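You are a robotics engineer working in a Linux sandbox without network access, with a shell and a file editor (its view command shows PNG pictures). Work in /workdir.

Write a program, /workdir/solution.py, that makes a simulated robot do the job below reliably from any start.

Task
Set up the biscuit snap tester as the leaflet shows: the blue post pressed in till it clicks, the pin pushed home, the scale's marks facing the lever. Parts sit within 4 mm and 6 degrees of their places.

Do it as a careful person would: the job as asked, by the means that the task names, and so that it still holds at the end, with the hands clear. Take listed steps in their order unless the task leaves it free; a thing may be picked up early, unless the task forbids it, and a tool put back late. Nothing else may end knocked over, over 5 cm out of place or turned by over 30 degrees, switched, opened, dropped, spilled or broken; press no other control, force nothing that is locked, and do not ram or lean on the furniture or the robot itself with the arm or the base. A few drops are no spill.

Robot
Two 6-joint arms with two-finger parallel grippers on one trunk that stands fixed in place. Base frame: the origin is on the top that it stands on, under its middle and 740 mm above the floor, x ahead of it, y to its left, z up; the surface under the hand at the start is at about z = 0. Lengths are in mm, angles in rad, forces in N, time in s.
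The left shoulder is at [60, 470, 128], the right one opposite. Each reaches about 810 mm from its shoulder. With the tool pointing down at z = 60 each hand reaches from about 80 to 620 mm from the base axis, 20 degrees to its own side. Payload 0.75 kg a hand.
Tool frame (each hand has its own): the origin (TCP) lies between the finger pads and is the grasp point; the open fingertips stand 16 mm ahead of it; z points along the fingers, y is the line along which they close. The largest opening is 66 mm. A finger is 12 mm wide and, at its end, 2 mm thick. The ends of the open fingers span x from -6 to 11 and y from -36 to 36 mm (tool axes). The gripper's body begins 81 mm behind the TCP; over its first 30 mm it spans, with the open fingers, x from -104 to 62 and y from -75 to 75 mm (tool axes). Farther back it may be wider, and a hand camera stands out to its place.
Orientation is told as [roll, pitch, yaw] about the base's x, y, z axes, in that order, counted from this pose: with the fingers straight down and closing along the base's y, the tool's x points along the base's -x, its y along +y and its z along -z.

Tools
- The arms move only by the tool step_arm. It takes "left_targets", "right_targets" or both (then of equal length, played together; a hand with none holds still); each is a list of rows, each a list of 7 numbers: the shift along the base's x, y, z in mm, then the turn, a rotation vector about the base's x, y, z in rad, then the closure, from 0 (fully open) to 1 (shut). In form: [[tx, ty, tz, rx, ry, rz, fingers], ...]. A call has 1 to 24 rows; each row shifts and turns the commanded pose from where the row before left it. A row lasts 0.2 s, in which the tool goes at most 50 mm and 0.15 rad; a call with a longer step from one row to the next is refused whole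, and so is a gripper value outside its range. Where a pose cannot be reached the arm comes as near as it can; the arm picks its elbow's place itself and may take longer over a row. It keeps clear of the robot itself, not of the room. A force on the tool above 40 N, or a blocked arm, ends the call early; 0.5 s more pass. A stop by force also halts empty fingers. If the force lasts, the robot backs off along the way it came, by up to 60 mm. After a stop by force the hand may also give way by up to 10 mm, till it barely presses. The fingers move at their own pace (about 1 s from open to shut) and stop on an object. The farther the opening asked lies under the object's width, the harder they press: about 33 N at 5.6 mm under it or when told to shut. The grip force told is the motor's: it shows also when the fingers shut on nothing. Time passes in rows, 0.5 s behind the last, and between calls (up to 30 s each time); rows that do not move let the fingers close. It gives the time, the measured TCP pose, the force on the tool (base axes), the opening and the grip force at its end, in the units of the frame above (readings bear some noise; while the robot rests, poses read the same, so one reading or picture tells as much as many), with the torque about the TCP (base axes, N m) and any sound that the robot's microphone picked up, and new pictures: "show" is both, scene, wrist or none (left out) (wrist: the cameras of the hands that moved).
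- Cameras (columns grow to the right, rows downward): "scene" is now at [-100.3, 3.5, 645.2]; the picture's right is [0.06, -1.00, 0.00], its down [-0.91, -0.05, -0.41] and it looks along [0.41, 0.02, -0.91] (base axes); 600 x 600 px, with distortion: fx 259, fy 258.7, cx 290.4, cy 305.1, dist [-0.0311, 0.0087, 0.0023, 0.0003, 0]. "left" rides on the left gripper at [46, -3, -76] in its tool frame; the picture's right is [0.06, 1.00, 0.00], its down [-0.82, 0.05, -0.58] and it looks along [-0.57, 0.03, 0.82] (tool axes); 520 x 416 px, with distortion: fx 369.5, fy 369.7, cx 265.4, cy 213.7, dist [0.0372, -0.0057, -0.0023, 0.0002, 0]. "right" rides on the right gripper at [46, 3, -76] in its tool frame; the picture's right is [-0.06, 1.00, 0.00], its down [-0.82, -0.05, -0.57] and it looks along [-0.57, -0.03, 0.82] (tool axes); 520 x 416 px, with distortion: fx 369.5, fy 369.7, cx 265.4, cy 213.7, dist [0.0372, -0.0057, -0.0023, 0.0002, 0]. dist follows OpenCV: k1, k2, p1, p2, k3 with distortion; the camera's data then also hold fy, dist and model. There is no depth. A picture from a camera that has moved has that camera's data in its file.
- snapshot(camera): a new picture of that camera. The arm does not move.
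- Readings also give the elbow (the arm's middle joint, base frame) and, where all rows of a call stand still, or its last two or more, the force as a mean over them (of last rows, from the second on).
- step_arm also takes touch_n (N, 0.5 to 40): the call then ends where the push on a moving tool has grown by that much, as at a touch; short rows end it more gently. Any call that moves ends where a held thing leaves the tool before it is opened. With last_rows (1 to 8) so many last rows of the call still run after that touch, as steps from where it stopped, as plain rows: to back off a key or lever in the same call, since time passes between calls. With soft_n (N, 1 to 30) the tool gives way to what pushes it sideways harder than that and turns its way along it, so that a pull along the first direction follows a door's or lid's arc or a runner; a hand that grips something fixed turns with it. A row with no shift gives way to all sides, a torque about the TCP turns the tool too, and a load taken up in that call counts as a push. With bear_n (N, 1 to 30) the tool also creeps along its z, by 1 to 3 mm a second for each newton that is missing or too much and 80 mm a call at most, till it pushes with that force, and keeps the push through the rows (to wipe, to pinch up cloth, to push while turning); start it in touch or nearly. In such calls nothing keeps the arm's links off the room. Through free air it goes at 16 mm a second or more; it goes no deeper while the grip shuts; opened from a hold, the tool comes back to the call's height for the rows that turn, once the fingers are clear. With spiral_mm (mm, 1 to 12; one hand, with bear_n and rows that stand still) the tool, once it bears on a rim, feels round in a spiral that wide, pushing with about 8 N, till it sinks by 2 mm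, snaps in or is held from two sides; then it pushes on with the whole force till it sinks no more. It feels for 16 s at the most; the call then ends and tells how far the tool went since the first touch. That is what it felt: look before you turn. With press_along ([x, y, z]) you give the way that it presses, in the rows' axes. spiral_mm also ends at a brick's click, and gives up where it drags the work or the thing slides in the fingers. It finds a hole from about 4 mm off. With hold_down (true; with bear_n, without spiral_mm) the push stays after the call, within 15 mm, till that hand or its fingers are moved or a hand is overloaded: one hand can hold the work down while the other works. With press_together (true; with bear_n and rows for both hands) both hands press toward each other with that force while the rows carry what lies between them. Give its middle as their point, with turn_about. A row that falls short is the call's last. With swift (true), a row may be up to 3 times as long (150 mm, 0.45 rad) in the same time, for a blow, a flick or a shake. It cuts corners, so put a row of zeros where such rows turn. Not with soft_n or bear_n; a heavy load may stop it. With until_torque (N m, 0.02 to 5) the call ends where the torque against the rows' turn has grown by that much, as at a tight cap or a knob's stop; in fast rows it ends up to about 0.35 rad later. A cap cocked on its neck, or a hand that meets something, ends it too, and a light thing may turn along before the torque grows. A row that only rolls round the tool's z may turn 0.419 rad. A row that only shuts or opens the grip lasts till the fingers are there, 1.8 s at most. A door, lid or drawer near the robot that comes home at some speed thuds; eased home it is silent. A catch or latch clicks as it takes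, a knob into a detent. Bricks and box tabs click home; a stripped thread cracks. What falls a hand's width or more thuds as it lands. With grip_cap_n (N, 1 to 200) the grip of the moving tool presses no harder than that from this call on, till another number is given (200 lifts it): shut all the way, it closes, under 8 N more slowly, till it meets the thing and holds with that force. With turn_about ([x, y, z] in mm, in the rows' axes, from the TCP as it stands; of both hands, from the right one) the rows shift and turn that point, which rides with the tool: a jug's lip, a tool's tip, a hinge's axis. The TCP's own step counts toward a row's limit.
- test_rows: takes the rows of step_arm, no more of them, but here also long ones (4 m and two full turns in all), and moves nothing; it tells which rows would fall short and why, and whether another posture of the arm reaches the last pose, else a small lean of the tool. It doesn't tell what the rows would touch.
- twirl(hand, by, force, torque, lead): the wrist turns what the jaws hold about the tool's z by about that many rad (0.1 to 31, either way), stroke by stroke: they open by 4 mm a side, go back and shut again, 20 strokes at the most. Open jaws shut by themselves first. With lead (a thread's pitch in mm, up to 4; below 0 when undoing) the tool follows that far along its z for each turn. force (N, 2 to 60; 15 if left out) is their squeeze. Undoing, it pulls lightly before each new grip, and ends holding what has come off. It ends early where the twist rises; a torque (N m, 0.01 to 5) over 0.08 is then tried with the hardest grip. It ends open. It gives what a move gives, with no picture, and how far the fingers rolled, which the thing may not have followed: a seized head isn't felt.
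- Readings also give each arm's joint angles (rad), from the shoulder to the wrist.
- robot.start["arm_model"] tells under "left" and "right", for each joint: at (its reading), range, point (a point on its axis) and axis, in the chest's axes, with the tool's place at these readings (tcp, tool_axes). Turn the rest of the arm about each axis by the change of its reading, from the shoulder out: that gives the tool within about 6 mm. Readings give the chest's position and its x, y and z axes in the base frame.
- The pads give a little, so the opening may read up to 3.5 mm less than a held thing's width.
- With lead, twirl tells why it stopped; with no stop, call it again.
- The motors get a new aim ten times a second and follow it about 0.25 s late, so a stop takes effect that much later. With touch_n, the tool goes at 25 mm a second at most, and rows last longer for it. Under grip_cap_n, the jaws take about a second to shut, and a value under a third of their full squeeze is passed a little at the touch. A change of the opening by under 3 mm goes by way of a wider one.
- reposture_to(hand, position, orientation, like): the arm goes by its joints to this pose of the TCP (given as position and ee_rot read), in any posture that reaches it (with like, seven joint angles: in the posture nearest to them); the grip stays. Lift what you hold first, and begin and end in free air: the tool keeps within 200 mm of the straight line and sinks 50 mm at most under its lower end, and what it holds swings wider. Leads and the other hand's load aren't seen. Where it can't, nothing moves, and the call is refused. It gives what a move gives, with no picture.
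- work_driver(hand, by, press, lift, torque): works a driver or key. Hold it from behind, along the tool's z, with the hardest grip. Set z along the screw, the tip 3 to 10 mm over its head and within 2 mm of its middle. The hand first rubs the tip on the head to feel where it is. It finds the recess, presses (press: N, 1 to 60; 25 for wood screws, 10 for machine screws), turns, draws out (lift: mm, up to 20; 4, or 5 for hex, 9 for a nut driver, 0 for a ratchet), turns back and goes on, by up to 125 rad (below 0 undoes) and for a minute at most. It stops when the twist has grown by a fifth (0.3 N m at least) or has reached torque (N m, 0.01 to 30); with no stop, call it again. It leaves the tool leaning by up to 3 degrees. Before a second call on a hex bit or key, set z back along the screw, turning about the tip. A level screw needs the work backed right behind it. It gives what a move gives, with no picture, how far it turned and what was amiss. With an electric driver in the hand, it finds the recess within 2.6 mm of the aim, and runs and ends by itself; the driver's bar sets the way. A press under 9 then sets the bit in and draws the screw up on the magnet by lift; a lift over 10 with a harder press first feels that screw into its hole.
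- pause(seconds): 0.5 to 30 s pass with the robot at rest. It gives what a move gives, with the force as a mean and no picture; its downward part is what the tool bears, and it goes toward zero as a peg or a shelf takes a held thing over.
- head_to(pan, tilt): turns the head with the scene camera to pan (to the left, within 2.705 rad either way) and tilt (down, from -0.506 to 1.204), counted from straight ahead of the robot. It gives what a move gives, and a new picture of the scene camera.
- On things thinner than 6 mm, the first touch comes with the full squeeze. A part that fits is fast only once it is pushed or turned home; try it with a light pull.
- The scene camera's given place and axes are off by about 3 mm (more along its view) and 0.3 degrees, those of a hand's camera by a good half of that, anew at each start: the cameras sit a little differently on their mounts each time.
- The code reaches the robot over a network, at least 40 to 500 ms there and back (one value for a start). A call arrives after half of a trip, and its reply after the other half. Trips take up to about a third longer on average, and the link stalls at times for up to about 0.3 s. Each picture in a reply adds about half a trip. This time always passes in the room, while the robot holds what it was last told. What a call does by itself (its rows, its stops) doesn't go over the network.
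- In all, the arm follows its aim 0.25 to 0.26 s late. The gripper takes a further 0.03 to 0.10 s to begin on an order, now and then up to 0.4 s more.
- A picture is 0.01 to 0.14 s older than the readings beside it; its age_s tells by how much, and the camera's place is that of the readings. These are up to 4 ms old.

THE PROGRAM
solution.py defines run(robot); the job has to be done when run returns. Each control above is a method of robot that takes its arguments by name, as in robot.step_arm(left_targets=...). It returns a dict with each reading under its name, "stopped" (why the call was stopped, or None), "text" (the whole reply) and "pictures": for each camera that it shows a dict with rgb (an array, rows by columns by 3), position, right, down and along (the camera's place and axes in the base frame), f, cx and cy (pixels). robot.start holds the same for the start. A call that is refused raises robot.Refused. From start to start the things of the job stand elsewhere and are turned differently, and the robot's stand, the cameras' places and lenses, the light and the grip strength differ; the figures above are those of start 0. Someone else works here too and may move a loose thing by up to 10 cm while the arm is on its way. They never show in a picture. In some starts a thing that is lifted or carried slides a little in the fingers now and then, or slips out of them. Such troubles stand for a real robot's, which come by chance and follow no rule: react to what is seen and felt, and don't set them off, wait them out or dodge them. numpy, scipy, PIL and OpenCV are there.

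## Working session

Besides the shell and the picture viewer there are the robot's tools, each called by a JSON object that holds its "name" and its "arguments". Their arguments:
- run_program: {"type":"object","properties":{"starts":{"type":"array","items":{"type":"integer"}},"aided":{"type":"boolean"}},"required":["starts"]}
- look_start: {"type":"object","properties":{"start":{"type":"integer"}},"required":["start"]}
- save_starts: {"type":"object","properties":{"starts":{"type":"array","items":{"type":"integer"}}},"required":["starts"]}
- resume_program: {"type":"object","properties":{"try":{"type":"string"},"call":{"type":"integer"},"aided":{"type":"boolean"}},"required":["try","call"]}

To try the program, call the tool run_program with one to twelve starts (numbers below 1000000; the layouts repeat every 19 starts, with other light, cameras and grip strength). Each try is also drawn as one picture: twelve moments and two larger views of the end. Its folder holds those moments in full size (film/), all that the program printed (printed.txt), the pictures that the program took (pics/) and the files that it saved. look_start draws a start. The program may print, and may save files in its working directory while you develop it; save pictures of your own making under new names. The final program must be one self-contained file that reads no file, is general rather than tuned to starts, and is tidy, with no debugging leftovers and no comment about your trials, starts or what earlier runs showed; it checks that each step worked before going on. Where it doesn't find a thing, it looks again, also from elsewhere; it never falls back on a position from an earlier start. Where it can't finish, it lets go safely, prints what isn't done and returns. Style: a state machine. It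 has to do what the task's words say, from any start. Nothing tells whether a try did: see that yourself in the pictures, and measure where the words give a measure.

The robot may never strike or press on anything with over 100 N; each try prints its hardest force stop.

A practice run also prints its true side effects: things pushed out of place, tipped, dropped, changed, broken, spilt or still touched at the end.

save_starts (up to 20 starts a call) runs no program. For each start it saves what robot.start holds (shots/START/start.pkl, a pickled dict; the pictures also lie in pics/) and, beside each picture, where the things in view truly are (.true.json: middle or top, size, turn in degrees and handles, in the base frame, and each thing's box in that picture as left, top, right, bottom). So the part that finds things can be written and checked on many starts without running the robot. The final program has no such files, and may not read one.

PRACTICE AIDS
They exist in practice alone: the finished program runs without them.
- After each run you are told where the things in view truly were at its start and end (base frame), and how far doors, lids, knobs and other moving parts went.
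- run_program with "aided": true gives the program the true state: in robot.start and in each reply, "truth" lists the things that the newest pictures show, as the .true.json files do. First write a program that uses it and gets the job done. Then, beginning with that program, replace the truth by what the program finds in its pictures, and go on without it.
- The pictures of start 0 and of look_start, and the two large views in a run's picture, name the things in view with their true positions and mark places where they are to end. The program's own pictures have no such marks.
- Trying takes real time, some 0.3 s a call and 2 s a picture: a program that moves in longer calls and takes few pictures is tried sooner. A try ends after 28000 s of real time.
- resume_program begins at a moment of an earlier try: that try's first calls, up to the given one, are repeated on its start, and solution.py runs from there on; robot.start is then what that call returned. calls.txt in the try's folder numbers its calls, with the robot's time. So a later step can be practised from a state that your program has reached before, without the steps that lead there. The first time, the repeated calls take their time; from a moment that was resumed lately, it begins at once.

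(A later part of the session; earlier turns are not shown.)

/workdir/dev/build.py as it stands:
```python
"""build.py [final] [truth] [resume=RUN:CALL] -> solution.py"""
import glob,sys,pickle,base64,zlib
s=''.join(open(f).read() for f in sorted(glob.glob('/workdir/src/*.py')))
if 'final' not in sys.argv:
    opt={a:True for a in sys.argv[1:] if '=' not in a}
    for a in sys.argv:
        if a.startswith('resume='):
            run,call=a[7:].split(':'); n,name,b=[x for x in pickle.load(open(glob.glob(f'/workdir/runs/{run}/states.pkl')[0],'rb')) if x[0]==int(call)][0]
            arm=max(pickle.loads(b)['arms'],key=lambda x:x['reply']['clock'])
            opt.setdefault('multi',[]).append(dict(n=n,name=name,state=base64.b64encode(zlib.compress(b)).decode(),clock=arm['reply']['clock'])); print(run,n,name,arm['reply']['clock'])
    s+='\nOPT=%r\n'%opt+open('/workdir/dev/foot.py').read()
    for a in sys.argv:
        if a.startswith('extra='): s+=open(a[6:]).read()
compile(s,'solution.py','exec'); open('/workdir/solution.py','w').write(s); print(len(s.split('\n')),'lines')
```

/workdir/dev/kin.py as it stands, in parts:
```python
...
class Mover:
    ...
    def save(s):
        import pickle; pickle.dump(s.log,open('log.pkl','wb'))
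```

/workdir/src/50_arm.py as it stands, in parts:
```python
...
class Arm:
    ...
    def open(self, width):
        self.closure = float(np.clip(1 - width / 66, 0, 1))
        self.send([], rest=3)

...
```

View /workdir/pics/m.png

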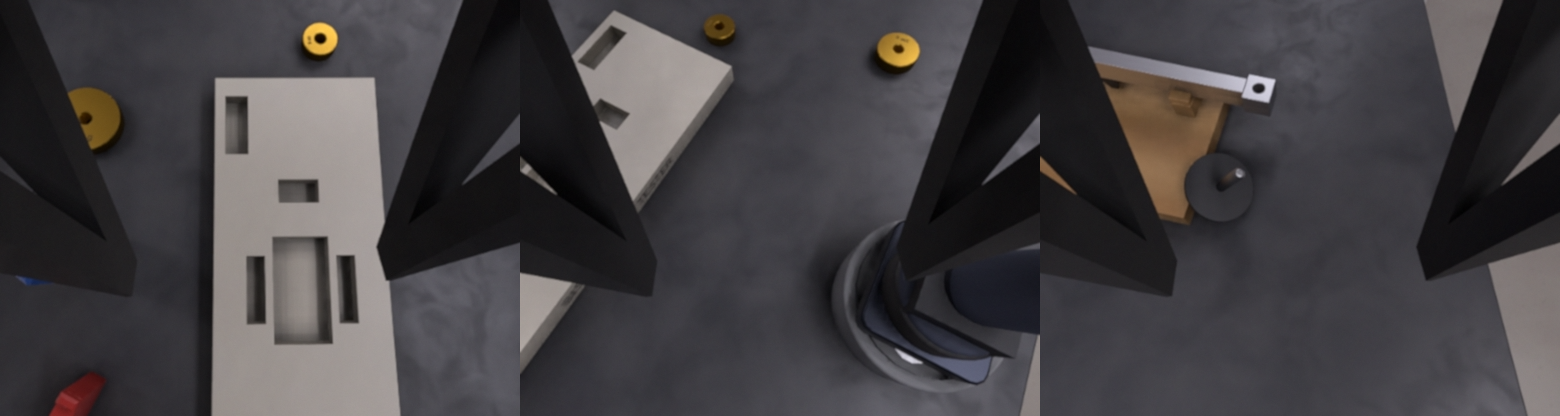

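```bash
cd /workdir; export OMP_NUM_THREADS=1 OPENBLAS_NUM_THREADS=1; awk 'length>120' src/*.py; python3 dev/build.py final; cp solution.py /tmp/final_042.py; rm -rf /tmp/src_042; cp -r src /tmp/src_042; diff /tmp/final_040.py solution.py | wc -l; head -32 solution.py; grep -n -i "open(\|truth\|pickle\|debug\|start [0-9]\|trial" solution.py | cut -c1-140
```

```text
2320 lines
104
"""Sets up the biscuit snap tester, part by part, in the leaflet's order.

Edge models of the parts are laid onto the camera pictures. One Kalman filter holds where the things are and how far
the arms' readings are off. The state machine at the end (Job) fetches, seats and checks each part.
"""
import re
from contextlib import suppress
from copy import copy
from dataclasses import dataclass
from enum import Enum, auto
from functools import cache
from itertools import product

import cv2
import numpy as np
from scipy.spatial.transform import Rotation

X, Y, Z = np.eye(3)
DEG = np.pi / 180
DOWN = np.diag([-1.0, 1.0, -1.0])


# ---------------------------------------------------------------- poses (4 x 4, mm and rad)

def rot(vector):
    return cv2.Rodrigues(np.array(vector, float))[0]


def rotvec(matrix):
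    return Rotation.from_matrix(matrix).as_rotvec()


770:        trial = Outline(picture, shape, T, screens, 200)
771:        if len(trial.pixels) >= 12:
772:            shift, score = trial.best_shift(np.array([X, Y]), 2.5 * sway * middle[2] / picture.focal[0])
1171:    def open(self, width):
2167:            arm.open(opening)
2216:        arm.open(min(self.opening(arm.pose), self.move.hold.width + 14))
2295:        arm.open(arm.width + 10)
2308:                arm.open(arm.width + 10)
```

{"name": "run_program", "arguments": {"starts": [189,190,191,192,193,194,195,196,197,198,199,200]}}

```text
start 189: the program ran to its end; ended at 1068 s after 430 calls; force stops 0; side effects: none; picture: runs/042_start189/film.png
truly, at the start (base frame, mm): tester base middle [277.0, 16.0, 10.0], turned -85.0 degrees; guide post middle [389.0, 331.0, 43.0], turned -114.0 degrees; biscuit support middle [482.0, 272.0, 23.0], turned 43.0 degrees; biscuit support middle [120.0, 71.0, 23.0], turned -74.0 degrees; crumb cup middle [161.0, 235.0, 14.0], turned 124.0 degrees; scale plate middle [434.0, 59.0, 50.0], turned -73.0 degrees; finger biscuit middle [365.0, 405.0, 19.0], turned -92.0 degrees; lever arm middle [418.0, -357.0, 37.0], turned -87.0 degrees; pivot pin middle [348.0, -293.0, 34.0], turned -87.0 degrees; weight carrier middle [308.0, -204.0, 30.0], turned 106.0 degrees; large weight middle [405.0, -124.0, 6.0], turned 61.0 degrees; medium weight middle [213.0, -232.0, 6.0], turned -70.0 degrees; small weight middle [423.0, -5.0, 5.0], turned -12.0 degrees; pivot post middle [480.0, 370.0, 44.0], turned -161.0 degrees; leaflet middle [589.0, -91.0, 133.0], turned -96.0 degrees; biscuit rest middle [365.0, 405.0, 7.0], turned -92.0 degrees
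truly, at the end (base frame, mm): tester base middle [277.0, 16.0, 10.0], turned -85.0 degrees; guide post middle [282.0, -51.0, 51.0], turned -86.0 degrees; biscuit support middle [246.0, 14.0, 31.0], turned 95.0 degrees; crumb cup middle [277.0, 16.0, 22.0], turned 94.0 degrees; scale plate middle [330.0, -98.0, 58.0], turned -85.0 degrees; finger biscuit middle [276.0, 17.0, 53.0], turned -85.0 degrees; lever arm middle [276.0, 28.0, 74.0], turned -86.0 degrees; pivot pin middle [262.0, 131.0, 81.0], turned -85.0 degrees; weight carrier middle [285.0, -102.0, 105.0], turned -161.0 degrees; large weight middle [284.0, -101.0, 97.0], turned 108.0 degrees; medium weight middle [285.0, -101.0, 109.0], turned -106.0 degrees; small weight middle [285.0, -102.0, 120.0], turned 127.0 degrees; pivot post middle [268.0, 131.0, 52.0], turned 94.0 degrees; biscuit rest middle [365.0, 405.0, 7.0], turned -92.0 degrees; lever holder middle [383.0, -356.0, 20.0], turned -87.0 degrees
The blue post has clicked in.
The tester is set up.

start 190: the program ran to its end; ended at 1224 s after 443 calls; force stops 0; side effects: none; picture: runs/042_start190/film.png
truly, at the start (base frame, mm): tester base middle [142.0, 114.0, 10.0], turned -90.0 degrees; guide post middle [254.0, 361.0, 43.0], turned -101.0 degrees; biscuit support middle [394.0, 80.0, 23.0], turned 74.0 degrees; biscuit support middle [20.0, 326.0, 23.0], turned -27.0 degrees; crumb cup middle [319.0, 475.0, 14.0], turned -33.0 degrees; scale plate middle [357.0, 176.0, 50.0], turned -26.0 degrees; finger biscuit middle [448.0, 392.0, 19.0], turned -118.0 degrees; lever arm middle [362.0, -353.0, 37.0], turned -91.0 degrees; pivot pin middle [297.0, -284.0, 34.0], turned -91.0 degrees; weight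 carrier middle [585.0, -231.0, 30.0], turned -54.0 degrees; large weight middle [294.0, 31.0, 6.0], turned 49.0 degrees; medium weight middle [250.0, -148.0, 6.0], turned 94.0 degrees; small weight middle [314.0, -88.0, 5.0], turned 36.0 degrees; pivot post middle [409.0, 307.0, 44.0], turned -92.0 degrees; leaflet middle [603.0, 78.0, 133.0], turned -93.0 degrees; biscuit rest middle [448.0, 392.0, 7.0], turned -118.0 degrees
truly, at the end (base frame, mm): tester base middle [142.0, 114.0, 10.0], turned -90.0 degrees; guide post middle [141.0, 46.0, 51.0], turned 90.0 degrees; biscuit support middle [173.0, 114.0, 31.0], turned 89.0 degrees; biscuit support middle [110.0, 115.0, 30.0], turned 90.0 degrees; crumb cup middle [142.0, 114.0, 22.0], turned 89.0 degrees; scale plate middle [185.0, -4.0, 58.0], turned -90.0 degrees; finger biscuit middle [142.0, 115.0, 53.0], turned 90.0 degrees; lever arm middle [141.0, 125.0, 74.0], turned -91.0 degrees; pivot pin middle [137.0, 229.0, 81.0], turned -91.0 degrees; weight carrier middle [140.0, -5.0, 105.0], turned 85.0 degrees; large weight middle [139.0, -5.0, 97.0], turned 91.0 degrees; medium weight middle [139.0, -5.0, 109.0], turned -33.0 degrees; small weight middle [139.0, -6.0, 120.0], turned 130.0 degrees; pivot post middle [143.0, 229.0, 52.0], turned 90.0 degrees; lever holder middle [327.0, -349.0, 20.0], turned -91.0 degrees; biscuit rest middle [448.0, 392.0, 7.0], turned -118.0 degrees
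The blue post has clicked in.
The tester is set up.

start 191: the program ran to its end; ended at 1335 s after 480 calls; force stops 0; side effects: none; picture: runs/042_start191/film.png
truly, at the start (base frame, mm): tester base middle [294.0, 111.0, 10.0], turned -144.0 degrees; guide post middle [373.0, 427.0, 43.0], turned -85.0 degrees; biscuit support middle [212.0, 560.0, 23.0], turned -114.0 degrees; biscuit support middle [609.0, 464.0, 23.0], turned -92.0 degrees; crumb cup middle [216.0, 351.0, 14.0], turned 144.0 degrees; scale plate middle [461.0, 482.0, 50.0], turned -108.0 degrees; finger biscuit middle [366.0, 543.0, 19.0], turned -85.0 degrees; lever arm middle [441.0, -241.0, 37.0], turned -83.0 degrees; pivot pin middle [368.0, -181.0, 34.0], turned -83.0 degrees; weight carrier middle [341.0, -416.0, 30.0], turned -168.0 degrees; large weight middle [221.0, -99.0, 6.0], turned -57.0 degrees; medium weight middle [114.0, -120.0, 6.0], turned -8.0 degrees; small weight middle [126.0, -317.0, 5.0], turned -62.0 degrees; pivot post middle [404.0, 287.0, 44.0], turned 0.0 degrees; lever holder middle [406.0, -242.0, 20.0], turned -83.0 degrees; leaflet middle [604.0, 112.0, 133.0], turned -90.0 degrees
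truly, at the end (base frame, mm): tester base middle [294.0, 111.0, 10.0], turned -144.0 degrees; guide post middle [239.0, 70.0, 51.0], turned -144.0 degrees; biscuit support middle [275.0, 136.0, 31.0], turned 36.0 degrees; biscuit support middle [312.0, 86.0, 30.0], turned -144.0 degrees; crumb cup middle [294.0, 110.0, 22.0], turned 36.0 degrees; scale plate middle [224.0, 6.0, 58.0], turned -144.0 degrees; finger biscuit middle [295.0, 111.0, 53.0], turned -144.0 degrees; lever arm middle [303.0, 117.0, 74.0], turned -143.0 degrees; pivot pin middle [383.0, 183.0, 81.0], turned -143.0 degrees; weight carrier middle [199.0, 38.0, 105.0], turned 138.0 degrees; large weight middle [199.0, 39.0, 97.0], turned -159.0 degrees; medium weight middle [199.0, 38.0, 109.0], turned 37.0 degrees; small weight middle [198.0, 38.0, 120.0], turned 90.0 degrees; pivot post middle [386.0, 179.0, 52.0], turned -144.0 degrees; biscuit rest middle [366.0, 543.0, 7.0], turned -85.0 degrees; lever holder middle [406.0, -242.0, 20.0], turned -83.0 degrees
The blue post has clicked in.
The tester is set up.

start 192: the program ran to its end; ended at 1246 s after 450 calls; force stops 0; side effects: none; picture: runs/042_start192/film.png
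truly, at the start (base frame, mm): tester base middle [225.0, -64.0, 10.0], turned -97.0 degrees; guide post middle [297.0, 243.0, 43.0], turned -63.0 degrees; biscuit support middle [356.0, 68.0, 23.0], turned 83.0 degrees; biscuit support middle [425.0, 457.0, 23.0], turned 5.0 degrees; crumb cup middle [141.0, 298.0, 14.0], turned 89.0 degrees; scale plate middle [193.0, 159.0, 50.0], turned -179.0 degrees; finger biscuit middle [341.0, 374.0, 19.0], turned -77.0 degrees; lever arm middle [369.0, -376.0, 37.0], turned -77.0 degrees; pivot pin middle [289.0, -324.0, 34.0], turned -77.0 degrees; weight carrier middle [403.0, -13.0, 30.0], turned -30.0 degrees; large weight middle [176.0, -349.0, 6.0], turned 82.0 degrees; medium weight middle [514.0, -325.0, 6.0], turned 16.0 degrees; small weight middle [575.0, -246.0, 5.0], turned 171.0 degrees; pivot post middle [275.0, 181.0, 44.0], turned -10.0 degrees; leaflet middle [574.0, 119.0, 133.0], turned -85.0 degrees; biscuit rest middle [341.0, 374.0, 7.0], turned -77.0 degrees
truly, at the end (base frame, mm): tester base middle [225.0, -64.0, 10.0], turned -97.0 degrees; guide post middle [217.0, -131.0, 51.0], turned -97.0 degrees; biscuit support middle [256.0, -67.0, 31.0], turned 83.0 degrees; biscuit support middle [195.0, -60.0, 31.0], turned 83.0 degrees; crumb cup middle [225.0, -63.0, 22.0], turned -97.0 degrees; scale plate middle [255.0, -186.0, 58.0], turned -97.0 degrees; finger biscuit middle [225.0, -64.0, 53.0], turned -96.0 degrees; lever arm middle [227.0, -52.0, 74.0], turned -97.0 degrees; pivot pin middle [234.0, 52.0, 81.0], turned -96.0 degrees; weight carrier middle [211.0, -180.0, 105.0], turned -9.0 degrees; large weight middle [211.0, -181.0, 97.0], turned -129.0 degrees; medium weight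 middle [211.0, -180.0, 109.0], turned -172.0 degrees; small weight middle [211.0, -180.0, 120.0], turned 54.0 degrees; pivot post middle [239.0, 51.0, 52.0], turned -97.0 degrees; lever holder middle [334.0, -381.0, 20.0], turned -77.0 degrees; biscuit rest middle [341.0, 374.0, 7.0], turned -77.0 degrees
The blue post has clicked in.
The tester is set up.

start 193: the program ran to its end; ended at 1142 s after 485 calls; force stops 0; side effects: none; picture: runs/042_start193/film.png
truly, at the start (base frame, mm): tester base middle [205.0, 48.0, 10.0], turned 109.0 degrees; guide post middle [219.0, 288.0, 43.0], turned -127.0 degrees; biscuit support middle [369.0, 2.0, 23.0], turned 70.0 degrees; biscuit support middle [57.0, 263.0, 23.0], turned -65.0 degrees; crumb cup middle [325.0, 561.0, 14.0], turned -153.0 degrees; scale plate middle [250.0, 557.0, 50.0], turned 62.0 degrees; finger biscuit middle [260.0, 445.0, 19.0], turned -99.0 degrees; lever arm middle [354.0, -315.0, 37.0], turned -92.0 degrees; pivot pin middle [291.0, -244.0, 34.0], turned -92.0 degrees; weight carrier middle [111.0, -326.0, 30.0], turned 136.0 degrees; large weight middle [452.0, -261.0, 6.0], turned 29.0 degrees; medium weight middle [152.0, -163.0, 6.0], turned 134.0 degrees; small weight middle [209.0, -153.0, 5.0], turned -6.0 degrees; pivot post middle [360.0, 323.0, 44.0], turned -17.0 degrees; leaflet middle [523.0, 12.0, 133.0], turned -82.0 degrees; lever holder middle [320.0, -310.0, 20.0], turned -92.0 degrees
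truly, at the end (base frame, mm): tester base middle [205.0, 48.0, 10.0], turned 109.0 degrees; guide post middle [184.0, 113.0, 51.0], turned -71.0 degrees; biscuit support middle [176.0, 38.0, 31.0], turned -71.0 degrees; biscuit support middle [235.0, 58.0, 30.0], turned 108.0 degrees; crumb cup middle [206.0, 49.0, 22.0], turned 109.0 degrees; scale plate middle [126.0, 146.0, 58.0], turned 109.0 degrees; finger biscuit middle [206.0, 49.0, 53.0], turned 109.0 degrees; lever arm middle [209.0, 38.0, 74.0], turned 109.0 degrees; pivot pin middle [247.0, -59.0, 81.0], turned 109.0 degrees; weight carrier middle [167.0, 161.0, 105.0], turned -162.0 degrees; large weight middle [168.0, 161.0, 97.0], turned -150.0 degrees; medium weight middle [168.0, 161.0, 109.0], turned -2.0 degrees; small weight middle [167.0, 162.0, 120.0], turned -29.0 degrees; pivot post middle [242.0, -61.0, 52.0], turned -71.0 degrees; biscuit rest middle [260.0, 445.0, 7.0], turned -99.0 degrees; lever holder middle [320.0, -310.0, 20.0], turned -92.0 degrees
The blue post has clicked in.
The tester is set up.

start 194: the program ran to its end; ended at 1274 s after 493 calls; force stops 0; side effects: none; picture: runs/042_start194/film.png
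truly, at the start (base frame, mm): tester base middle [323.0, 7.0, 10.0], turned -103.0 degrees; guide post middle [329.0, 262.0, 43.0], turned -127.0 degrees; biscuit support middle [415.0, 285.0, 23.0], turned 172.0 degrees; biscuit support middle [77.0, 269.0, 23.0], turned -139.0 degrees; crumb cup middle [197.0, 318.0, 14.0], turned -134.0 degrees; scale plate middle [341.0, 321.0, 50.0], turned -139.0 degrees; finger biscuit middle [327.0, 451.0, 19.0], turned -77.0 degrees; lever arm middle [465.0, -352.0, 37.0], turned -115.0 degrees; pivot pin middle [434.0, -262.0, 34.0], turned -115.0 degrees; weight carrier middle [139.0, -253.0, 30.0], turned -10.0 degrees; large weight middle [166.0, -98.0, 6.0], turned -151.0 degrees; medium weight middle [215.0, -218.0, 6.0], turned -132.0 degrees; small weight middle [80.0, -93.0, 5.0], turned 60.0 degrees; pivot post middle [478.0, 326.0, 44.0], turned 81.0 degrees; leaflet middle [550.0, 21.0, 133.0], turned -95.0 degrees; biscuit rest middle [327.0, 451.0, 7.0], turned -77.0 degrees
truly, at the end (base frame, mm): tester base middle [323.0, 7.0, 10.0], turned -103.0 degrees; guide post middle [307.0, -60.0, 51.0], turned 77.0 degrees; biscuit support middle [353.0, 0.0, 31.0], turned 77.0 degrees; biscuit support middle [292.0, 14.0, 31.0], turned 77.0 degrees; crumb cup middle [323.0, 7.0, 22.0], turned 77.0 degrees; scale plate middle [339.0, -118.0, 58.0], turned -103.0 degrees; finger biscuit middle [322.0, 6.0, 53.0], turned -103.0 degrees; lever arm middle [325.0, 18.0, 74.0], turned -103.0 degrees; pivot pin middle [343.0, 120.0, 81.0], turned -102.0 degrees; weight carrier middle [295.0, -109.0, 105.0], turned -54.0 degrees; large weight middle [295.0, -109.0, 97.0], turned 57.0 degrees; medium weight middle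 [295.0, -110.0, 109.0], turned 122.0 degrees; small weight middle [295.0, -110.0, 120.0], turned -73.0 degrees; pivot post middle [349.0, 119.0, 52.0], turned -103.0 degrees; biscuit rest middle [327.0, 451.0, 7.0], turned -77.0 degrees; lever holder middle [435.0, -334.0, 20.0], turned -115.0 degrees
The blue post has clicked in.
The tester is set up.

start 195: the program ran to its end; ended at 1241 s after 418 calls; force stops 0; side effects: none; picture: runs/042_start195/film.png
truly, at the start (base frame, mm): tester base middle [256.0, -76.0, 10.0], turned 86.0 degrees; guide post middle [285.0, 291.0, 43.0], turned -73.0 degrees; biscuit support middle [262.0, 146.0, 23.0], turned 31.0 degrees; biscuit support middle [560.0, 203.0, 23.0], turned 16.0 degrees; crumb cup middle [419.0, 139.0, 14.0], turned -44.0 degrees; scale plate middle [592.0, 264.0, 50.0], turned 19.0 degrees; finger biscuit middle [309.0, 390.0, 19.0], turned -93.0 degrees; lever arm middle [347.0, -451.0, 37.0], turned -94.0 degrees; pivot pin middle [286.0, -379.0, 34.0], turned -94.0 degrees; weight carrier middle [232.0, -555.0, 28.0], turned -141.0 degrees; large weight middle [375.0, -183.0, 6.0], turned -87.0 degrees; medium weight middle [194.0, -465.0, 6.0], turned 175.0 degrees; small weight middle [403.0, -13.0, 5.0], turned 118.0 degrees; pivot post middle [236.0, 209.0, 44.0], turned 12.0 degrees; leaflet middle [602.0, -68.0, 133.0], turned -90.0 degrees; lever holder middle [313.0, -446.0, 20.0], turned -94.0 degrees
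truly, at the end (base frame, mm): tester base middle [256.0, -76.0, 10.0], turned 86.0 degrees; guide post middle [261.0, -8.0, 51.0], turned -94.0 degrees; biscuit support middle [226.0, -74.0, 31.0], turned -93.0 degrees; crumb cup middle [257.0, -76.0, 22.0], turned -94.0 degrees; scale plate middle [220.0, 45.0, 58.0], turned 86.0 degrees; finger biscuit middle [257.0, -76.0, 54.0], turned -94.0 degrees; lever arm middle [256.0, -88.0, 74.0], turned 86.0 degrees; pivot pin middle [255.0, -191.0, 80.0], turned 85.0 degrees; weight carrier middle [233.0, -557.0, 28.0], turned -143.0 degrees; large weight middle [375.0, -183.0, 6.0], turned -87.0 degrees; medium weight middle [194.0, -465.0, 6.0], turned 175.0 degrees; small weight middle [403.0, -13.0, 5.0], turned 118.0 degrees; pivot post middle [249.0, -191.0, 52.0], turned 86.0 degrees; lever holder middle [313.0, -446.0, 20.0], turned -94.0 degrees; biscuit rest middle [309.0, 390.0, 7.0], turned -93.0 degrees
The blue post has clicked in.
Not done: carrier, large, medium, small

start 196: the program ran to its end; ended at 1096 s after 469 calls; force stops 0; side effects: none; picture: runs/042_start196/film.png
truly, at the start (base frame, mm): tester base middle [362.0, 66.0, 10.0], turned -79.0 degrees; guide post middle [275.0, 409.0, 43.0], turned -62.0 degrees; biscuit support middle [148.0, 228.0, 23.0], turned 7.0 degrees; biscuit support middle [223.0, 194.0, 23.0], turned -145.0 degrees; crumb cup middle [92.0, 298.0, 14.0], turned -139.0 degrees; scale plate middle [357.0, 334.0, 50.0], turned -14.0 degrees; finger biscuit middle [476.0, 376.0, 19.0], turned -70.0 degrees; lever arm middle [416.0, -254.0, 37.0], turned -87.0 degrees; pivot pin middle [347.0, -189.0, 34.0], turned -87.0 degrees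; weight carrier middle [305.0, -332.0, 28.0], turned 141.0 degrees; large weight middle [165.0, 84.0, 6.0], turned -50.0 degrees; medium weight middle [174.0, -219.0, 6.0], turned 34.0 degrees; small weight middle [150.0, -361.0, 5.0], turned 12.0 degrees; pivot post middle [435.0, 292.0, 44.0], turned -34.0 degrees; lever holder middle [381.0, -253.0, 20.0], turned -87.0 degrees; leaflet middle [605.0, 60.0, 133.0], turned -92.0 degrees
truly, at the end (base frame, mm): tester base middle [362.0, 66.0, 10.0], turned -79.0 degrees; guide post middle [375.0, -1.0, 51.0], turned 101.0 degrees; biscuit support middle [331.0, 60.0, 31.0], turned -79.0 degrees; crumb cup middle [362.0, 66.0, 22.0], turned 101.0 degrees; scale plate middle [428.0, -41.0, 58.0], turned -79.0 degrees; finger biscuit middle [362.0, 66.0, 53.0], turned 101.0 degrees; lever arm middle [359.0, 77.0, 74.0], turned -79.0 degrees; pivot pin middle [334.0, 178.0, 81.0], turned -79.0 degrees; weight carrier middle [384.0, -51.0, 105.0], turned 64.0 degrees; large weight middle [384.0, -51.0, 97.0], turned -46.0 degrees; medium weight middle [383.0, -51.0, 109.0], turned -79.0 degrees; small weight middle [384.0, -51.0, 120.0], turned 167.0 degrees; pivot post middle [339.0, 179.0, 52.0], turned -79.0 degrees; biscuit rest middle [476.0, 376.0, 7.0], turned -70.0 degrees; lever holder middle [381.0, -253.0, 20.0], turned -87.0 degrees
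The blue post has clicked in.
The tester is set up.

start 197: the program ran to its end; ended at 1412 s after 588 calls; force stops 0; side effects: none; picture: runs/042_start197/film.png
truly, at the start (base frame, mm): tester base middle [287.0, 62.0, 10.0], turned 87.0 degrees; guide post middle [139.0, 182.0, 8.0], turned -124.0 degrees; biscuit support middle [392.0, 282.0, 23.0], turned -85.0 degrees; biscuit support middle [82.0, 247.0, 23.0], turned 161.0 degrees; crumb cup middle [331.0, 421.0, 14.0], turned -15.0 degrees; scale plate middle [429.0, 350.0, 50.0], turned -130.0 degrees; finger biscuit middle [266.0, 339.0, 19.0], turned -91.0 degrees; lever arm middle [309.0, -415.0, 37.0], turned -96.0 degrees; pivot pin middle [252.0, -340.0, 34.0], turned -96.0 degrees; weight carrier middle [76.0, -177.0, 30.0], turned -19.0 degrees; large weight middle [106.0, -329.0, 6.0], turned -160.0 degrees; medium weight middle [332.0, -207.0, 6.0], turned 144.0 degrees; small weight middle [403.0, -144.0, 5.0], turned 35.0 degrees; pivot post middle [210.0, 213.0, 13.0], turned 51.0 degrees; leaflet middle [552.0, -83.0, 133.0], turned -86.0 degrees; biscuit rest middle [266.0, 339.0, 7.0], turned -91.0 degrees
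truly, at the end (base frame, mm): tester base middle [287.0, 62.0, 10.0], turned 87.0 degrees; guide post middle [290.0, 130.0, 51.0], turned 87.0 degrees; biscuit support middle [255.0, 64.0, 31.0], turned -93.0 degrees; biscuit support middle [318.0, 60.0, 31.0], turned -93.0 degrees; crumb cup middle [286.0, 62.0, 22.0], turned -93.0 degrees; scale plate middle [249.0, 182.0, 58.0], turned 87.0 degrees; finger biscuit middle [287.0, 62.0, 53.0], turned 87.0 degrees; lever arm middle [285.0, 50.0, 74.0], turned 87.0 degrees; pivot pin middle [285.0, -54.0, 81.0], turned 87.0 degrees; weight carrier middle [292.0, 179.0, 105.0], turned -94.0 degrees; large weight middle [292.0, 180.0, 97.0], turned 108.0 degrees; medium weight middle [292.0, 180.0, 109.0], turned 72.0 degrees; small weight middle [293.0, 180.0, 120.0], turned 25.0 degrees; pivot post middle [280.0, -53.0, 52.0], turned 87.0 degrees; lever holder middle [275.0, -408.0, 20.0], turned -96.0 degrees; biscuit rest middle [266.0, 339.0, 7.0], turned -91.0 degrees
The blue post has clicked in.
The tester is set up.

start 198: the program ran to its end; ended at 1268 s after 515 calls; force stops 0; side effects: none; picture: runs/042_start198/film.png
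truly, at the start (base frame, mm): tester base middle [234.0, 11.0, 10.0], turned 148.0 degrees; guide post middle [418.0, 279.0, 43.0], turned -104.0 degrees; biscuit support middle [370.0, 188.0, 23.0], turned 121.0 degrees; biscuit support middle [297.0, 213.0, 23.0], turned 151.0 degrees; crumb cup middle [63.0, 254.0, 14.0], turned -137.0 degrees; scale plate middle [339.0, 290.0, 50.0], turned 34.0 degrees; finger biscuit middle [376.0, 422.0, 19.0], turned -61.0 degrees; lever arm middle [488.0, -350.0, 37.0], turned -74.0 degrees; pivot pin middle [406.0, -302.0, 34.0], turned -74.0 degrees; weight carrier middle [241.0, -402.0, 30.0], turned -5.0 degrees; large weight middle [245.0, -199.0, 6.0], turned 79.0 degrees; medium weight middle [292.0, -299.0, 6.0], turned -12.0 degrees; small weight middle [443.0, -129.0, 5.0], turned -4.0 degrees; pivot post middle [239.0, 326.0, 44.0], turned 40.0 degrees; leaflet middle [600.0, 50.0, 133.0], turned -90.0 degrees; biscuit rest middle [376.0, 422.0, 7.0], turned -61.0 degrees
truly, at the end (base frame, mm): tester base middle [234.0, 10.0, 10.0], turned 148.0 degrees; guide post middle [176.0, 46.0, 51.0], turned -31.0 degrees; biscuit support middle [218.0, -16.0, 31.0], turned -32.0 degrees; biscuit support middle [251.0, 36.0, 30.0], turned -32.0 degrees; crumb cup middle [234.0, 10.0, 22.0], turned 148.0 degrees; scale plate middle [111.0, 35.0, 58.0], turned 148.0 degrees; finger biscuit middle [235.0, 10.0, 53.0], turned 148.0 degrees; lever arm middle [244.0, 4.0, 74.0], turned 149.0 degrees; pivot pin middle [335.0, -45.0, 81.0], turned 147.0 degrees; weight carrier middle [133.0, 71.0, 105.0], turned -82.0 degrees; large weight middle [133.0, 70.0, 97.0], turned 17.0 degrees; medium weight middle [133.0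, 71.0, 109.0], turned 67.0 degrees; small weight middle [133.0, 71.0, 120.0], turned 89.0 degrees; pivot post middle [332.0, -50.0, 52.0], turned 148.0 degrees; biscuit rest middle [376.0, 422.0, 7.0], turned -61.0 degrees; lever holder middle [453.0, -356.0, 20.0], turned -74.0 degrees
The blue post has clicked in.
The blue post has come loose.
The blue post has clicked in.
The tester is set up.

start 199: the program ran to its end; ended at 1142 s after 492 calls; force stops 0; side effects: none; picture: runs/042_start199/film.png
truly, at the start (base frame, mm): tester base middle [403.0, 21.0, 10.0], turned -92.0 degrees; guide post middle [344.0, 378.0, 43.0], turned -75.0 degrees; biscuit support middle [194.0, 18.0, 23.0], turned 64.0 degrees; biscuit support middle [519.0, 430.0, 23.0], turned 78.0 degrees; crumb cup middle [437.0, 347.0, 14.0], turned 166.0 degrees; scale plate middle [373.0, 265.0, 50.0], turned 2.0 degrees; finger biscuit middle [220.0, 384.0, 19.0], turned -73.0 degrees; lever arm middle [424.0, -304.0, 37.0], turned -87.0 degrees; pivot pin middle [356.0, -238.0, 34.0], turned -87.0 degrees; weight carrier middle [174.0, -178.0, 30.0], turned -9.0 degrees; large weight middle [239.0, -52.0, 6.0], turned -78.0 degrees; medium weight middle [180.0, 81.0, 6.0], turned -83.0 degrees; small weight middle [145.0, -29.0, 5.0], turned -75.0 degrees; pivot post middle [288.0, 216.0, 44.0], turned 70.0 degrees; leaflet middle [611.0, 77.0, 133.0], turned -90.0 degrees; lever holder middle [389.0, -302.0, 20.0], turned -87.0 degrees
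truly, at the end (base frame, mm): tester base middle [403.0, 21.0, 10.0], turned -92.0 degrees; guide post middle [401.0, -47.0, 51.0], turned -92.0 degrees; biscuit support middle [372.0, 22.0, 30.0], turned 88.0 degrees; crumb cup middle [403.0, 21.0, 22.0], turned 88.0 degrees; scale plate middle [443.0, -98.0, 58.0], turned -92.0 degrees; finger biscuit middle [403.0, 21.0, 53.0], turned 88.0 degrees; lever arm middle [403.0, 33.0, 74.0], turned -92.0 degrees; pivot pin middle [401.0, 136.0, 81.0], turned -91.0 degrees; weight carrier middle [399.0, -97.0, 105.0], turned -123.0 degrees; large weight middle [399.0, -97.0, 97.0], turned -15.0 degrees; medium weight middle [398.0, -97.0, 109.0], turned -145.0 degrees; small weight middle [398.0, -98.0, 120.0], turned 30.0 degrees; pivot post middle [407.0, 136.0, 52.0], turned 88.0 degrees; biscuit rest middle [220.0, 384.0, 7.0], turned -73.0 degrees; lever holder middle [389.0, -301.0, 20.0], turned -87.0 degrees
The blue post has clicked in.
The tester is set up.

start 200: the program ran to its end; ended at 1277 s after 511 calls; force stops 0; side effects: none; picture: runs/042_start200/film.png
truly, at the start (base frame, mm): tester base middle [104.0, 242.0, 10.0], turned -161.0 degrees; guide post middle [369.0, 408.0, 43.0], turned -103.0 degrees; biscuit support middle [526.0, 414.0, 23.0], turned -58.0 degrees; biscuit support middle [383.0, 201.0, 23.0], turned 51.0 degrees; crumb cup middle [438.0, 581.0, 14.0], turned -4.0 degrees; scale plate middle [539.0, 510.0, 50.0], turned 164.0 degrees; finger biscuit middle [315.0, 482.0, 19.0], turned -78.0 degrees; lever arm middle [390.0, -189.0, 37.0], turned -95.0 degrees; pivot pin middle [330.0, -115.0, 34.0], turned -95.0 degrees; weight carrier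 middle [488.0, -195.0, 30.0], turned -130.0 degrees; large weight middle [212.0, 40.0, 6.0], turned -167.0 degrees; medium weight middle [195.0, -335.0, 6.0], turned -88.0 degrees; small weight middle [98.0, -97.0, 5.0], turned -159.0 degrees; pivot post middle [402.0, 108.0, 44.0], turned -131.0 degrees; biscuit rest middle [315.0, 482.0, 7.0], turned -78.0 degrees; lever holder middle [355.0, -183.0, 20.0], turned -95.0 degrees
truly, at the end (base frame, mm): tester base middle [104.0, 242.0, 10.0], turned -161.0 degrees; guide post middle [39.0, 220.0, 51.0], turned 18.0 degrees; biscuit support middle [114.0, 213.0, 31.0], turned 19.0 degrees; biscuit support middle [94.0, 271.0, 31.0], turned 19.0 degrees; crumb cup middle [104.0, 242.0, 22.0], turned 19.0 degrees; scale plate middle [6.0, 162.0, 58.0], turned -161.0 degrees; finger biscuit middle [104.0, 242.0, 53.0], turned -161.0 degrees; lever arm middle [114.0, 246.0, 74.0], turned -161.0 degrees; pivot pin middle [211.0, 284.0, 81.0], turned -162.0 degrees; weight carrier middle [-9.0, 205.0, 105.0], turned -116.0 degrees; large weight middle [-9.0, 205.0, 97.0], turned 16.0 degrees; medium weight middle [-8.0, 205.0, 109.0], turned -100.0 degrees; small weight middle [-9.0, 205.0, 120.0], turned -78.0 degrees; pivot post middle [213.0, 279.0, 52.0], turned 18.0 degrees; biscuit rest middle [315.0, 482.0, 7.0], turned -78.0 degrees; lever holder middle [355.0, -183.0, 20.0], turned -95.0 degrees
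The blue post has clicked in.
The tester is set up.
```

```bash
cd /workdir; tail -75 runs/042_start195/calls.txt | cut -c1-200; ls runs/042_start195/pics/*.png | tail -40 | xargs -n1 basename | tr '\n' ' '
```

```text
344 975.8 s step_arm
345 980.8 s step_arm
346 981.7 s step_arm
347 990.2 s step_arm
348 991.8 s step_arm
349 992.9 s step_arm
350 999.8 s step_arm
351 1001.5 s step_arm
352 1003.3 s step_arm
353 1007.7 s step_arm
354 1010.1 s step_arm
355 1011.1 s step_arm
356 1017.0 s step_arm
357 1018.5 s step_arm
358 1020.9 s step_arm
359 1022.7 s step_arm
360 1023.7 s step_arm
361 1033.6 s step_arm
362 1034.6 s reposture_to
363 1036.2 s head_to
364 1040.8 s head_to
365 1045.5 s head_to
366 1051.8 s step_arm
367 1052.7 s step_arm
368 1062.4 s step_arm
369 1063.5 s step_arm
370 1072.4 s step_arm
371 1073.4 s reposture_to
372 1077.0 s step_arm
373 1078.0 s step_arm
374 1085.9 s step_arm
375 1086.9 s step_arm
376 1096.5 s step_arm
377 1097.5 s reposture_to
378 1099.7 s step_arm
379 1100.7 s step_arm
380 1109.4 s step_arm
381 1110.4 s step_arm
382 1122.0 s step_arm
383 1123.0 s reposture_to
384 1126.5 s step_arm
385 1127.5 s step_arm
386 1136.5 s step_arm
387 1137.4 s step_arm
388 1142.7 s step_arm
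389 1143.7 s reposture_to
390 1145.3 s head_to
391 1149.1 s head_to
392 1153.4 s head_to
393 1158.2 s step_arm
394 1159.2 s step_arm
395 1166.2 s step_arm
396 1167.2 s step_arm
397 1175.2 s step_arm
398 1176.2 s reposture_to
399 1179.8 s step_arm
400 1180.7 s step_arm
401 1189.2 s step_arm
402 1190.2 s step_arm
403 1198.7 s step_arm
404 1199.7 s reposture_to
405 1201.9 s step_arm
406 1202.8 s step_arm
407 1209.2 s step_arm
408 1210.2 s step_arm
409 1218.4 s step_arm
410 1219.4 s reposture_to
411 1222.8 s step_arm
412 1223.7 s step_arm
413 1230.9 s step_arm
414 1231.9 s step_arm
415 1236.2 s step_arm
416 1238.5 s step_arm
417 1239.5 s reposture_to
418 1240.9 s step_arm
306_right.png 315_right.png 317_right.png 325_right.png 339_right.png 342_right.png 346_right.png 353_right.png 355_right.png 369_right.png 375_right.png 380_left.png 382_left.png 385_left.png 391_left.png 395_left.png 401_left.png 406_left.png 409_scene.png 410_scene.png 411_scene.png 413_right.png 415_right.png 419_left.png 421_left.png 425_right.png 428_right.png 432_left.png 434_left.png 437_scene.png 438_scene.png 439_scene.png 441_right.png 443_right.png 447_left.png 449_left.png 453_right.png 455_right.png 460_left.png 462_left.png 
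```

```bash
cd /workdir; python3 - <<'E'
from PIL import Image, ImageDraw
import glob
fs=sorted(glob.glob('/workdir/runs/042_start195/pics/*.png'))[-24:]
S=Image.new('RGB',(6*312,4*250))
for k,f in enumerate(fs):
    i=Image.open(f).convert('RGB').rotate(180 if 'scene' not in f else 0).resize((312,250)); ImageDraw.Draw(i).text((3,3),f.split('/')[-1],fill='yellow'); S.paste(i,(k%6*312,k//6*250))
S.save('/workdir/pics/m.png')
E
for r in runs/*_start{62,119,157}; do echo $r; grep "carrier" $r/log.txt | cut -c1-150 | head -40; done
```

```text
runs/021_start62
   5    10    search p3 carrier True 0.70 [ 247.4 -541.7    1.9] up 0.88 1.4s
 325   706   plan carrier right w 8 lean -6 cost 1.3 [ 229.2 -555.9   37.1] spot None
 325   706 APPROACH carrier right
 328   713    see#280 p69 carrier  sc 0.82 sur 6 len 704 [ 4.  -2.1  0.6 -0.7  3.2  6. ] 0.9s
 328   713    see#281 p69 carrier wide sc 0.83 sur 2 len 704 [ 4.  -2.1  0.5 -0.8  3.3  6.1] 2.6s
 329   713   plan carrier right w 8 lean -9 cost 0.9 [ 232.1 -561.6   37. ] spot None
 329   713 GRASP carrier right
 333   724    see#284 p70 carrier  sc 0.86 sur 1 len 958 [ 0.1 -0.2  0.6  0.1 -0.2 -0.2] 0.3s
 333   724    see#285 p70 carrier wide sc 0.87 sur 0 len 958 [ 0.1 -0.2  0.6  0.1 -0.2 -0.4] 1.7s
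 337   732 CARRY carrier right
 340   741    see#286 p71 carrier  sc 0.89 sur 0 len 820 [-0.2  0.3  0.1 -0.2 -0.2 -0. ] 0.3s
 340   741    see#287 p71 carrier wide sc 0.89 sur 0 len 820 [-0.2  0.3  0.1 -0.2 -0.3 -0. ] 0.4s
 340   741 FIT carrier right
 343   749    see#293 p72 carrier  sc 0.91 sur 0 len 820 [-0.  0. -0.  0. -0.  0.] 0.2s
 348   761    see#299 p73 carrier  sc 0.89 sur 0 len 820 [-0.1  0.   0.   0.1  0.1 -0.1] 0.3s
 348   761    see#300 p73 carrier wide sc 0.89 sur 0 len 820 [-0.1  0.  -0.   0.1  0.1 -0.1] 0.4s
 348   761 RELEASE carrier right
 352   769 CHECK carrier right
 353   770    see#311 p74 carrier  sc 0.91 sur 1 len 654 [0.2 0.6 0.2 0.7 0.6 0. ] 0.1s
 353   770 CHOOSE carrier right
 368   809    see#327 p78 carrier  sc 0.95 sur 0 len 149 [-0.   0.1  0.2  0.2 -0.1  0. ] 0.1s
 370   813    see#334 p79 carrier  sc 0.93 sur 0 len 177 [-0.1  0.   0.3  0.  -0.1  0. ] 0.0s
 392   844    see#340 p80 carrier  sc 0.74 sur 1 len 588 [-0.5  0.4 -0.7 -0.   0.2  0.1] 0.0s
runs/036_start119
   5    10    search p3 carrier False 0.66  up 1.00 2.2s
   6    29    search p4 carrier False 0.52  up 1.00 2.9s
   7    34    search p5 carrier False 0.52  up 1.00 2.5s
  13    56    search p8 carrier False 0.30  up 1.00 6.6s
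  15    66    search p9 carrier False 0.43  up 1.00 6.2s
  18    80    search p10 carrier False 0.36  up 1.00 6.0s
  20    90    search p11 carrier False 0.34  up 1.00 5.6s
  30   127    search p15 carrier False 0.32  up 1.00 5.9s
  34   142    search p16 carrier False 0.35  up 1.00 4.6s
  38   156    search p17 carrier False 0.38  up 1.00 4.5s
  42   169    search p18 carrier False 0.40  up 1.00 6.0s
  46   183    search p19 carrier False 0.41  up 1.00 6.9s
  50   197    search p20 carrier True 0.71 [ 247.9 -545.4    1.9] up 0.88 6.1s
 372   950   plan carrier right w 8 lean -6 cost 1.4 [ 229.8 -556.7   37.2] spot None
 372   950 APPROACH carrier right
 375   958    see#296 p85 carrier  sc 0.83 sur 12 len 672 [ 0.7 -1.3 -0.1 -0.8  4.1  7. ] 0.4s
 375   958    see#297 p85 carrier wide sc 0.83 sur 3 len 671 [ 0.6 -1.4 -0.2 -0.8  4.2  8. ] 3.0s
 376   958   plan carrier right w 8 lean -9 cost 1.1 [ 232.1 -560.9   37. ] spot None
 376   958 GRASP carrier right
 380   969    see#300 p86 carrier  sc 0.84 sur 1 len 932 [-0.4 -0.4  0.4  0.2  0.1  0.1] 0.3s
 380   969    see#301 p86 carrier wide sc 0.84 sur 0 len 932 [-0.4 -0.4  0.4  0.2  0.1  0.1] 1.3s
 384   978 CARRY carrier right
 387   987    see#302 p87 carrier  sc 0.82 sur 0 len 801 [-0.1  0.5  0.1  0.7 -0.1 -0.1] 0.5s
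 387   987    see#303 p87 carrier wide sc 0.82 sur 0 len 801 [-0.1  0.5  0.1  0.8 -0.  -0.1] 0.7s
 387   987 FIT carrier right
 390   998    see#310 p88 carrier  sc 0.89 sur 0 len 800 [ 0.1  0.  -0.1  0.1 -0.1  0.1] 0.4s
 390   998    see#311 p88 carrier wide sc 0.89 sur 0 len 800 [ 0.1  0.  -0.2  0.1 -0.1  0.2] 0.6s
 396  1013    see#317 p89 carrier  sc 0.88 sur 0 len 800 [ 0.   0.  -0.1  0.1  0.  -0.1] 0.4s
 396  1013    see#318 p89 carrier wide sc 0.87 sur 0 len 795 [ 0.2  0.  -0.2  0.1 -0.1 -0.1] 0.6s
 398  1018    see#324 p90 carrier  sc 0.88 sur 0 len 761 [-0.1  0.   0.1  0.1  0.1 -0.2] 0.4s
 398  1018    see#325 p90 carrier wide sc 0.88 sur 0 len 755 [-0.1  0.1  0.1  0.1  0.1 -0.2] 0.6s
 398  1018 RELEASE carrier right
 402  1026 CHECK carrier right
 403  1027    see#336 p91 carrier  sc 0.88 sur 2 len 618 [ 1.   0.2 -0.3  0.8  0.6  0. ] 0.1s
 403  1027    see#337 p91 carrier wide sc 0.87 sur 0 len 601 [ 1.1  0.2 -0.4  0.8  0.6 -0.1] 0.4s
 403  1027 CHOOSE carrier right
 419  1078    see#353 p95 carrier  sc 0.84 sur 0 len 166 [-0.1  0.   0.3  0.2 -0.1  0. ] 0.0s
 421  1082    see#360 p96 carrier  sc 0.93 sur 0 len 189 [-0.1 -0.   0.3 -0.  -0.1  0. ] 0.0s
 437  1107    see#367 p97 carrier  sc 0.93 sur 0 len 171 [-0.  -0.1  0.   0.  -0.1  0. ] 0.0s
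 462  1147    see#373 p98 carrier  sc 0.81 sur 1 len 582 [-0.7 -0.1 -0.7 -0.3  0.2 -0. ] 0.0s
runs/039_start157
   5    11    search p3 carrier False 0.53  up 1.00 1.8s
   6    29    search p4 carrier False 0.50  up 1.00 1.8s
   7    33    search p5 carrier False 0.68  up 1.00 1.8s
  15    58    search p9 carrier False 0.33  up 1.00 3.6s
  17    66    search p10 carrier False 0.45  up 1.00 4.5s
  19    76    search p11 carrier False 0.42  up 1.00 5.1s
  21    85    search p12 carrier False 0.30  up 1.00 4.2s
  31   121    search p16 carrier False 0.38  up 1.00 4.4s
  35   136    search p17 carrier False 0.31  up 1.00 3.7s
  39   149    search p18 carrier False 0.40  up 1.00 3.5s
  43   161    search p19 carrier False 0.40  up 1.00 6.8s
  47   176    search p20 carrier False 0.42  up 1.00 5.8s
  51   190    search p21 carrier True 0.72 [ 245.8 -542.6    1.9] up 0.88 4.7s
 420  1084   plan carrier right w 8 lean -6 cost 1.8 [ 225.1 -556.6   37.2] spot None
 420  1084 APPROACH carrier right
 423  1092    see#337 p93 carrier  sc 0.84 sur 3 len 685 [ 1.  -1.4  0.8 -0.8 -0.5 -0.6] 0.4s
 423  1092    see#338 p93 carrier wide sc 0.84 sur 2 len 685 [ 1.  -1.4  0.8 -0.8 -0.6 -0.8] 1.9s
 424  1092   plan carrier right w 8 lean -6 cost 1.8 [ 224.5 -557.4   37.2] spot None
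 424  1092 GRASP carrier right
 428  1102    see#341 p94 carrier  sc 0.83 sur 2 len 955 [ 0.1 -0.3  0.7 -0.4 -0.   0.1] 0.2s
 428  1102    see#342 p94 carrier wide sc 0.83 sur 1 len 959 [ 0.1 -0.3  0.7 -0.4 -0.   0. ] 1.3s
 432  1111 CARRY carrier right
 435  1122    see#343 p95 carrier  sc 0.86 sur 0 len 802 [ 0.2  0.7 -0.2  0.3 -0.3 -0.3] 0.3s
 435  1122    see#344 p95 carrier wide sc 0.85 sur 0 len 802 [ 0.2  0.7 -0.2  0.2 -0.3 -0.3] 0.4s
 435  1122 FIT carrier right
 438  1130    see#350 p96 carrier  sc 0.88 sur 0 len 802 [ 0.1  0.  -0.2  0.1  0.1  0. ] 0.3s
 438  1130    see#351 p96 carrier wide sc 0.88 sur 0 len 806 [ 0.1  0.1 -0.2  0.1  0.  -0.1] 0.3s
 443  1144    see#357 p97 carrier  sc 0.89 sur 0 len 806 [-0.1  0.   0.   0.1  0.1 -0.1] 0.4s
 443  1144    see#358 p97 carrier wide sc 0.89 sur 0 len 806 [-0.1  0.   0.   0.1  0.1 -0.2] 0.5s
 443  1144 RELEASE carrier right
 447  1158 CHECK carrier right
 448  1159    see#370 p98 carrier  sc 0.89 sur 2 len 645 [ 0.1  0.8 -0.3  1.   1.   0.1] 0.1s
 448  1159    see#371 p98 carrier wide sc 0.89 sur 0 len 645 [ 0.1  0.8 -0.3  1.1  1.1  0. ] 0.4s
 448  1159 CHOOSE carrier right
 466  1215    see#389 p104 carrier  sc 0.86 sur 0 len 174 [-0.   0.1  0.   0.2 -0.1 -0. ] 0.1s
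 468  1220    see#396 p105 carrier  sc 0.92 sur 0 len 201 [-0.2  0.1  0.3  0.  -0.2  0. ] 0.1s
 499  1274    see#402 p106 carrier  sc 0.73 sur 1 len 602 [-0.6  0.3 -0.6  0.1  0.3  0.1] 0.1s
```

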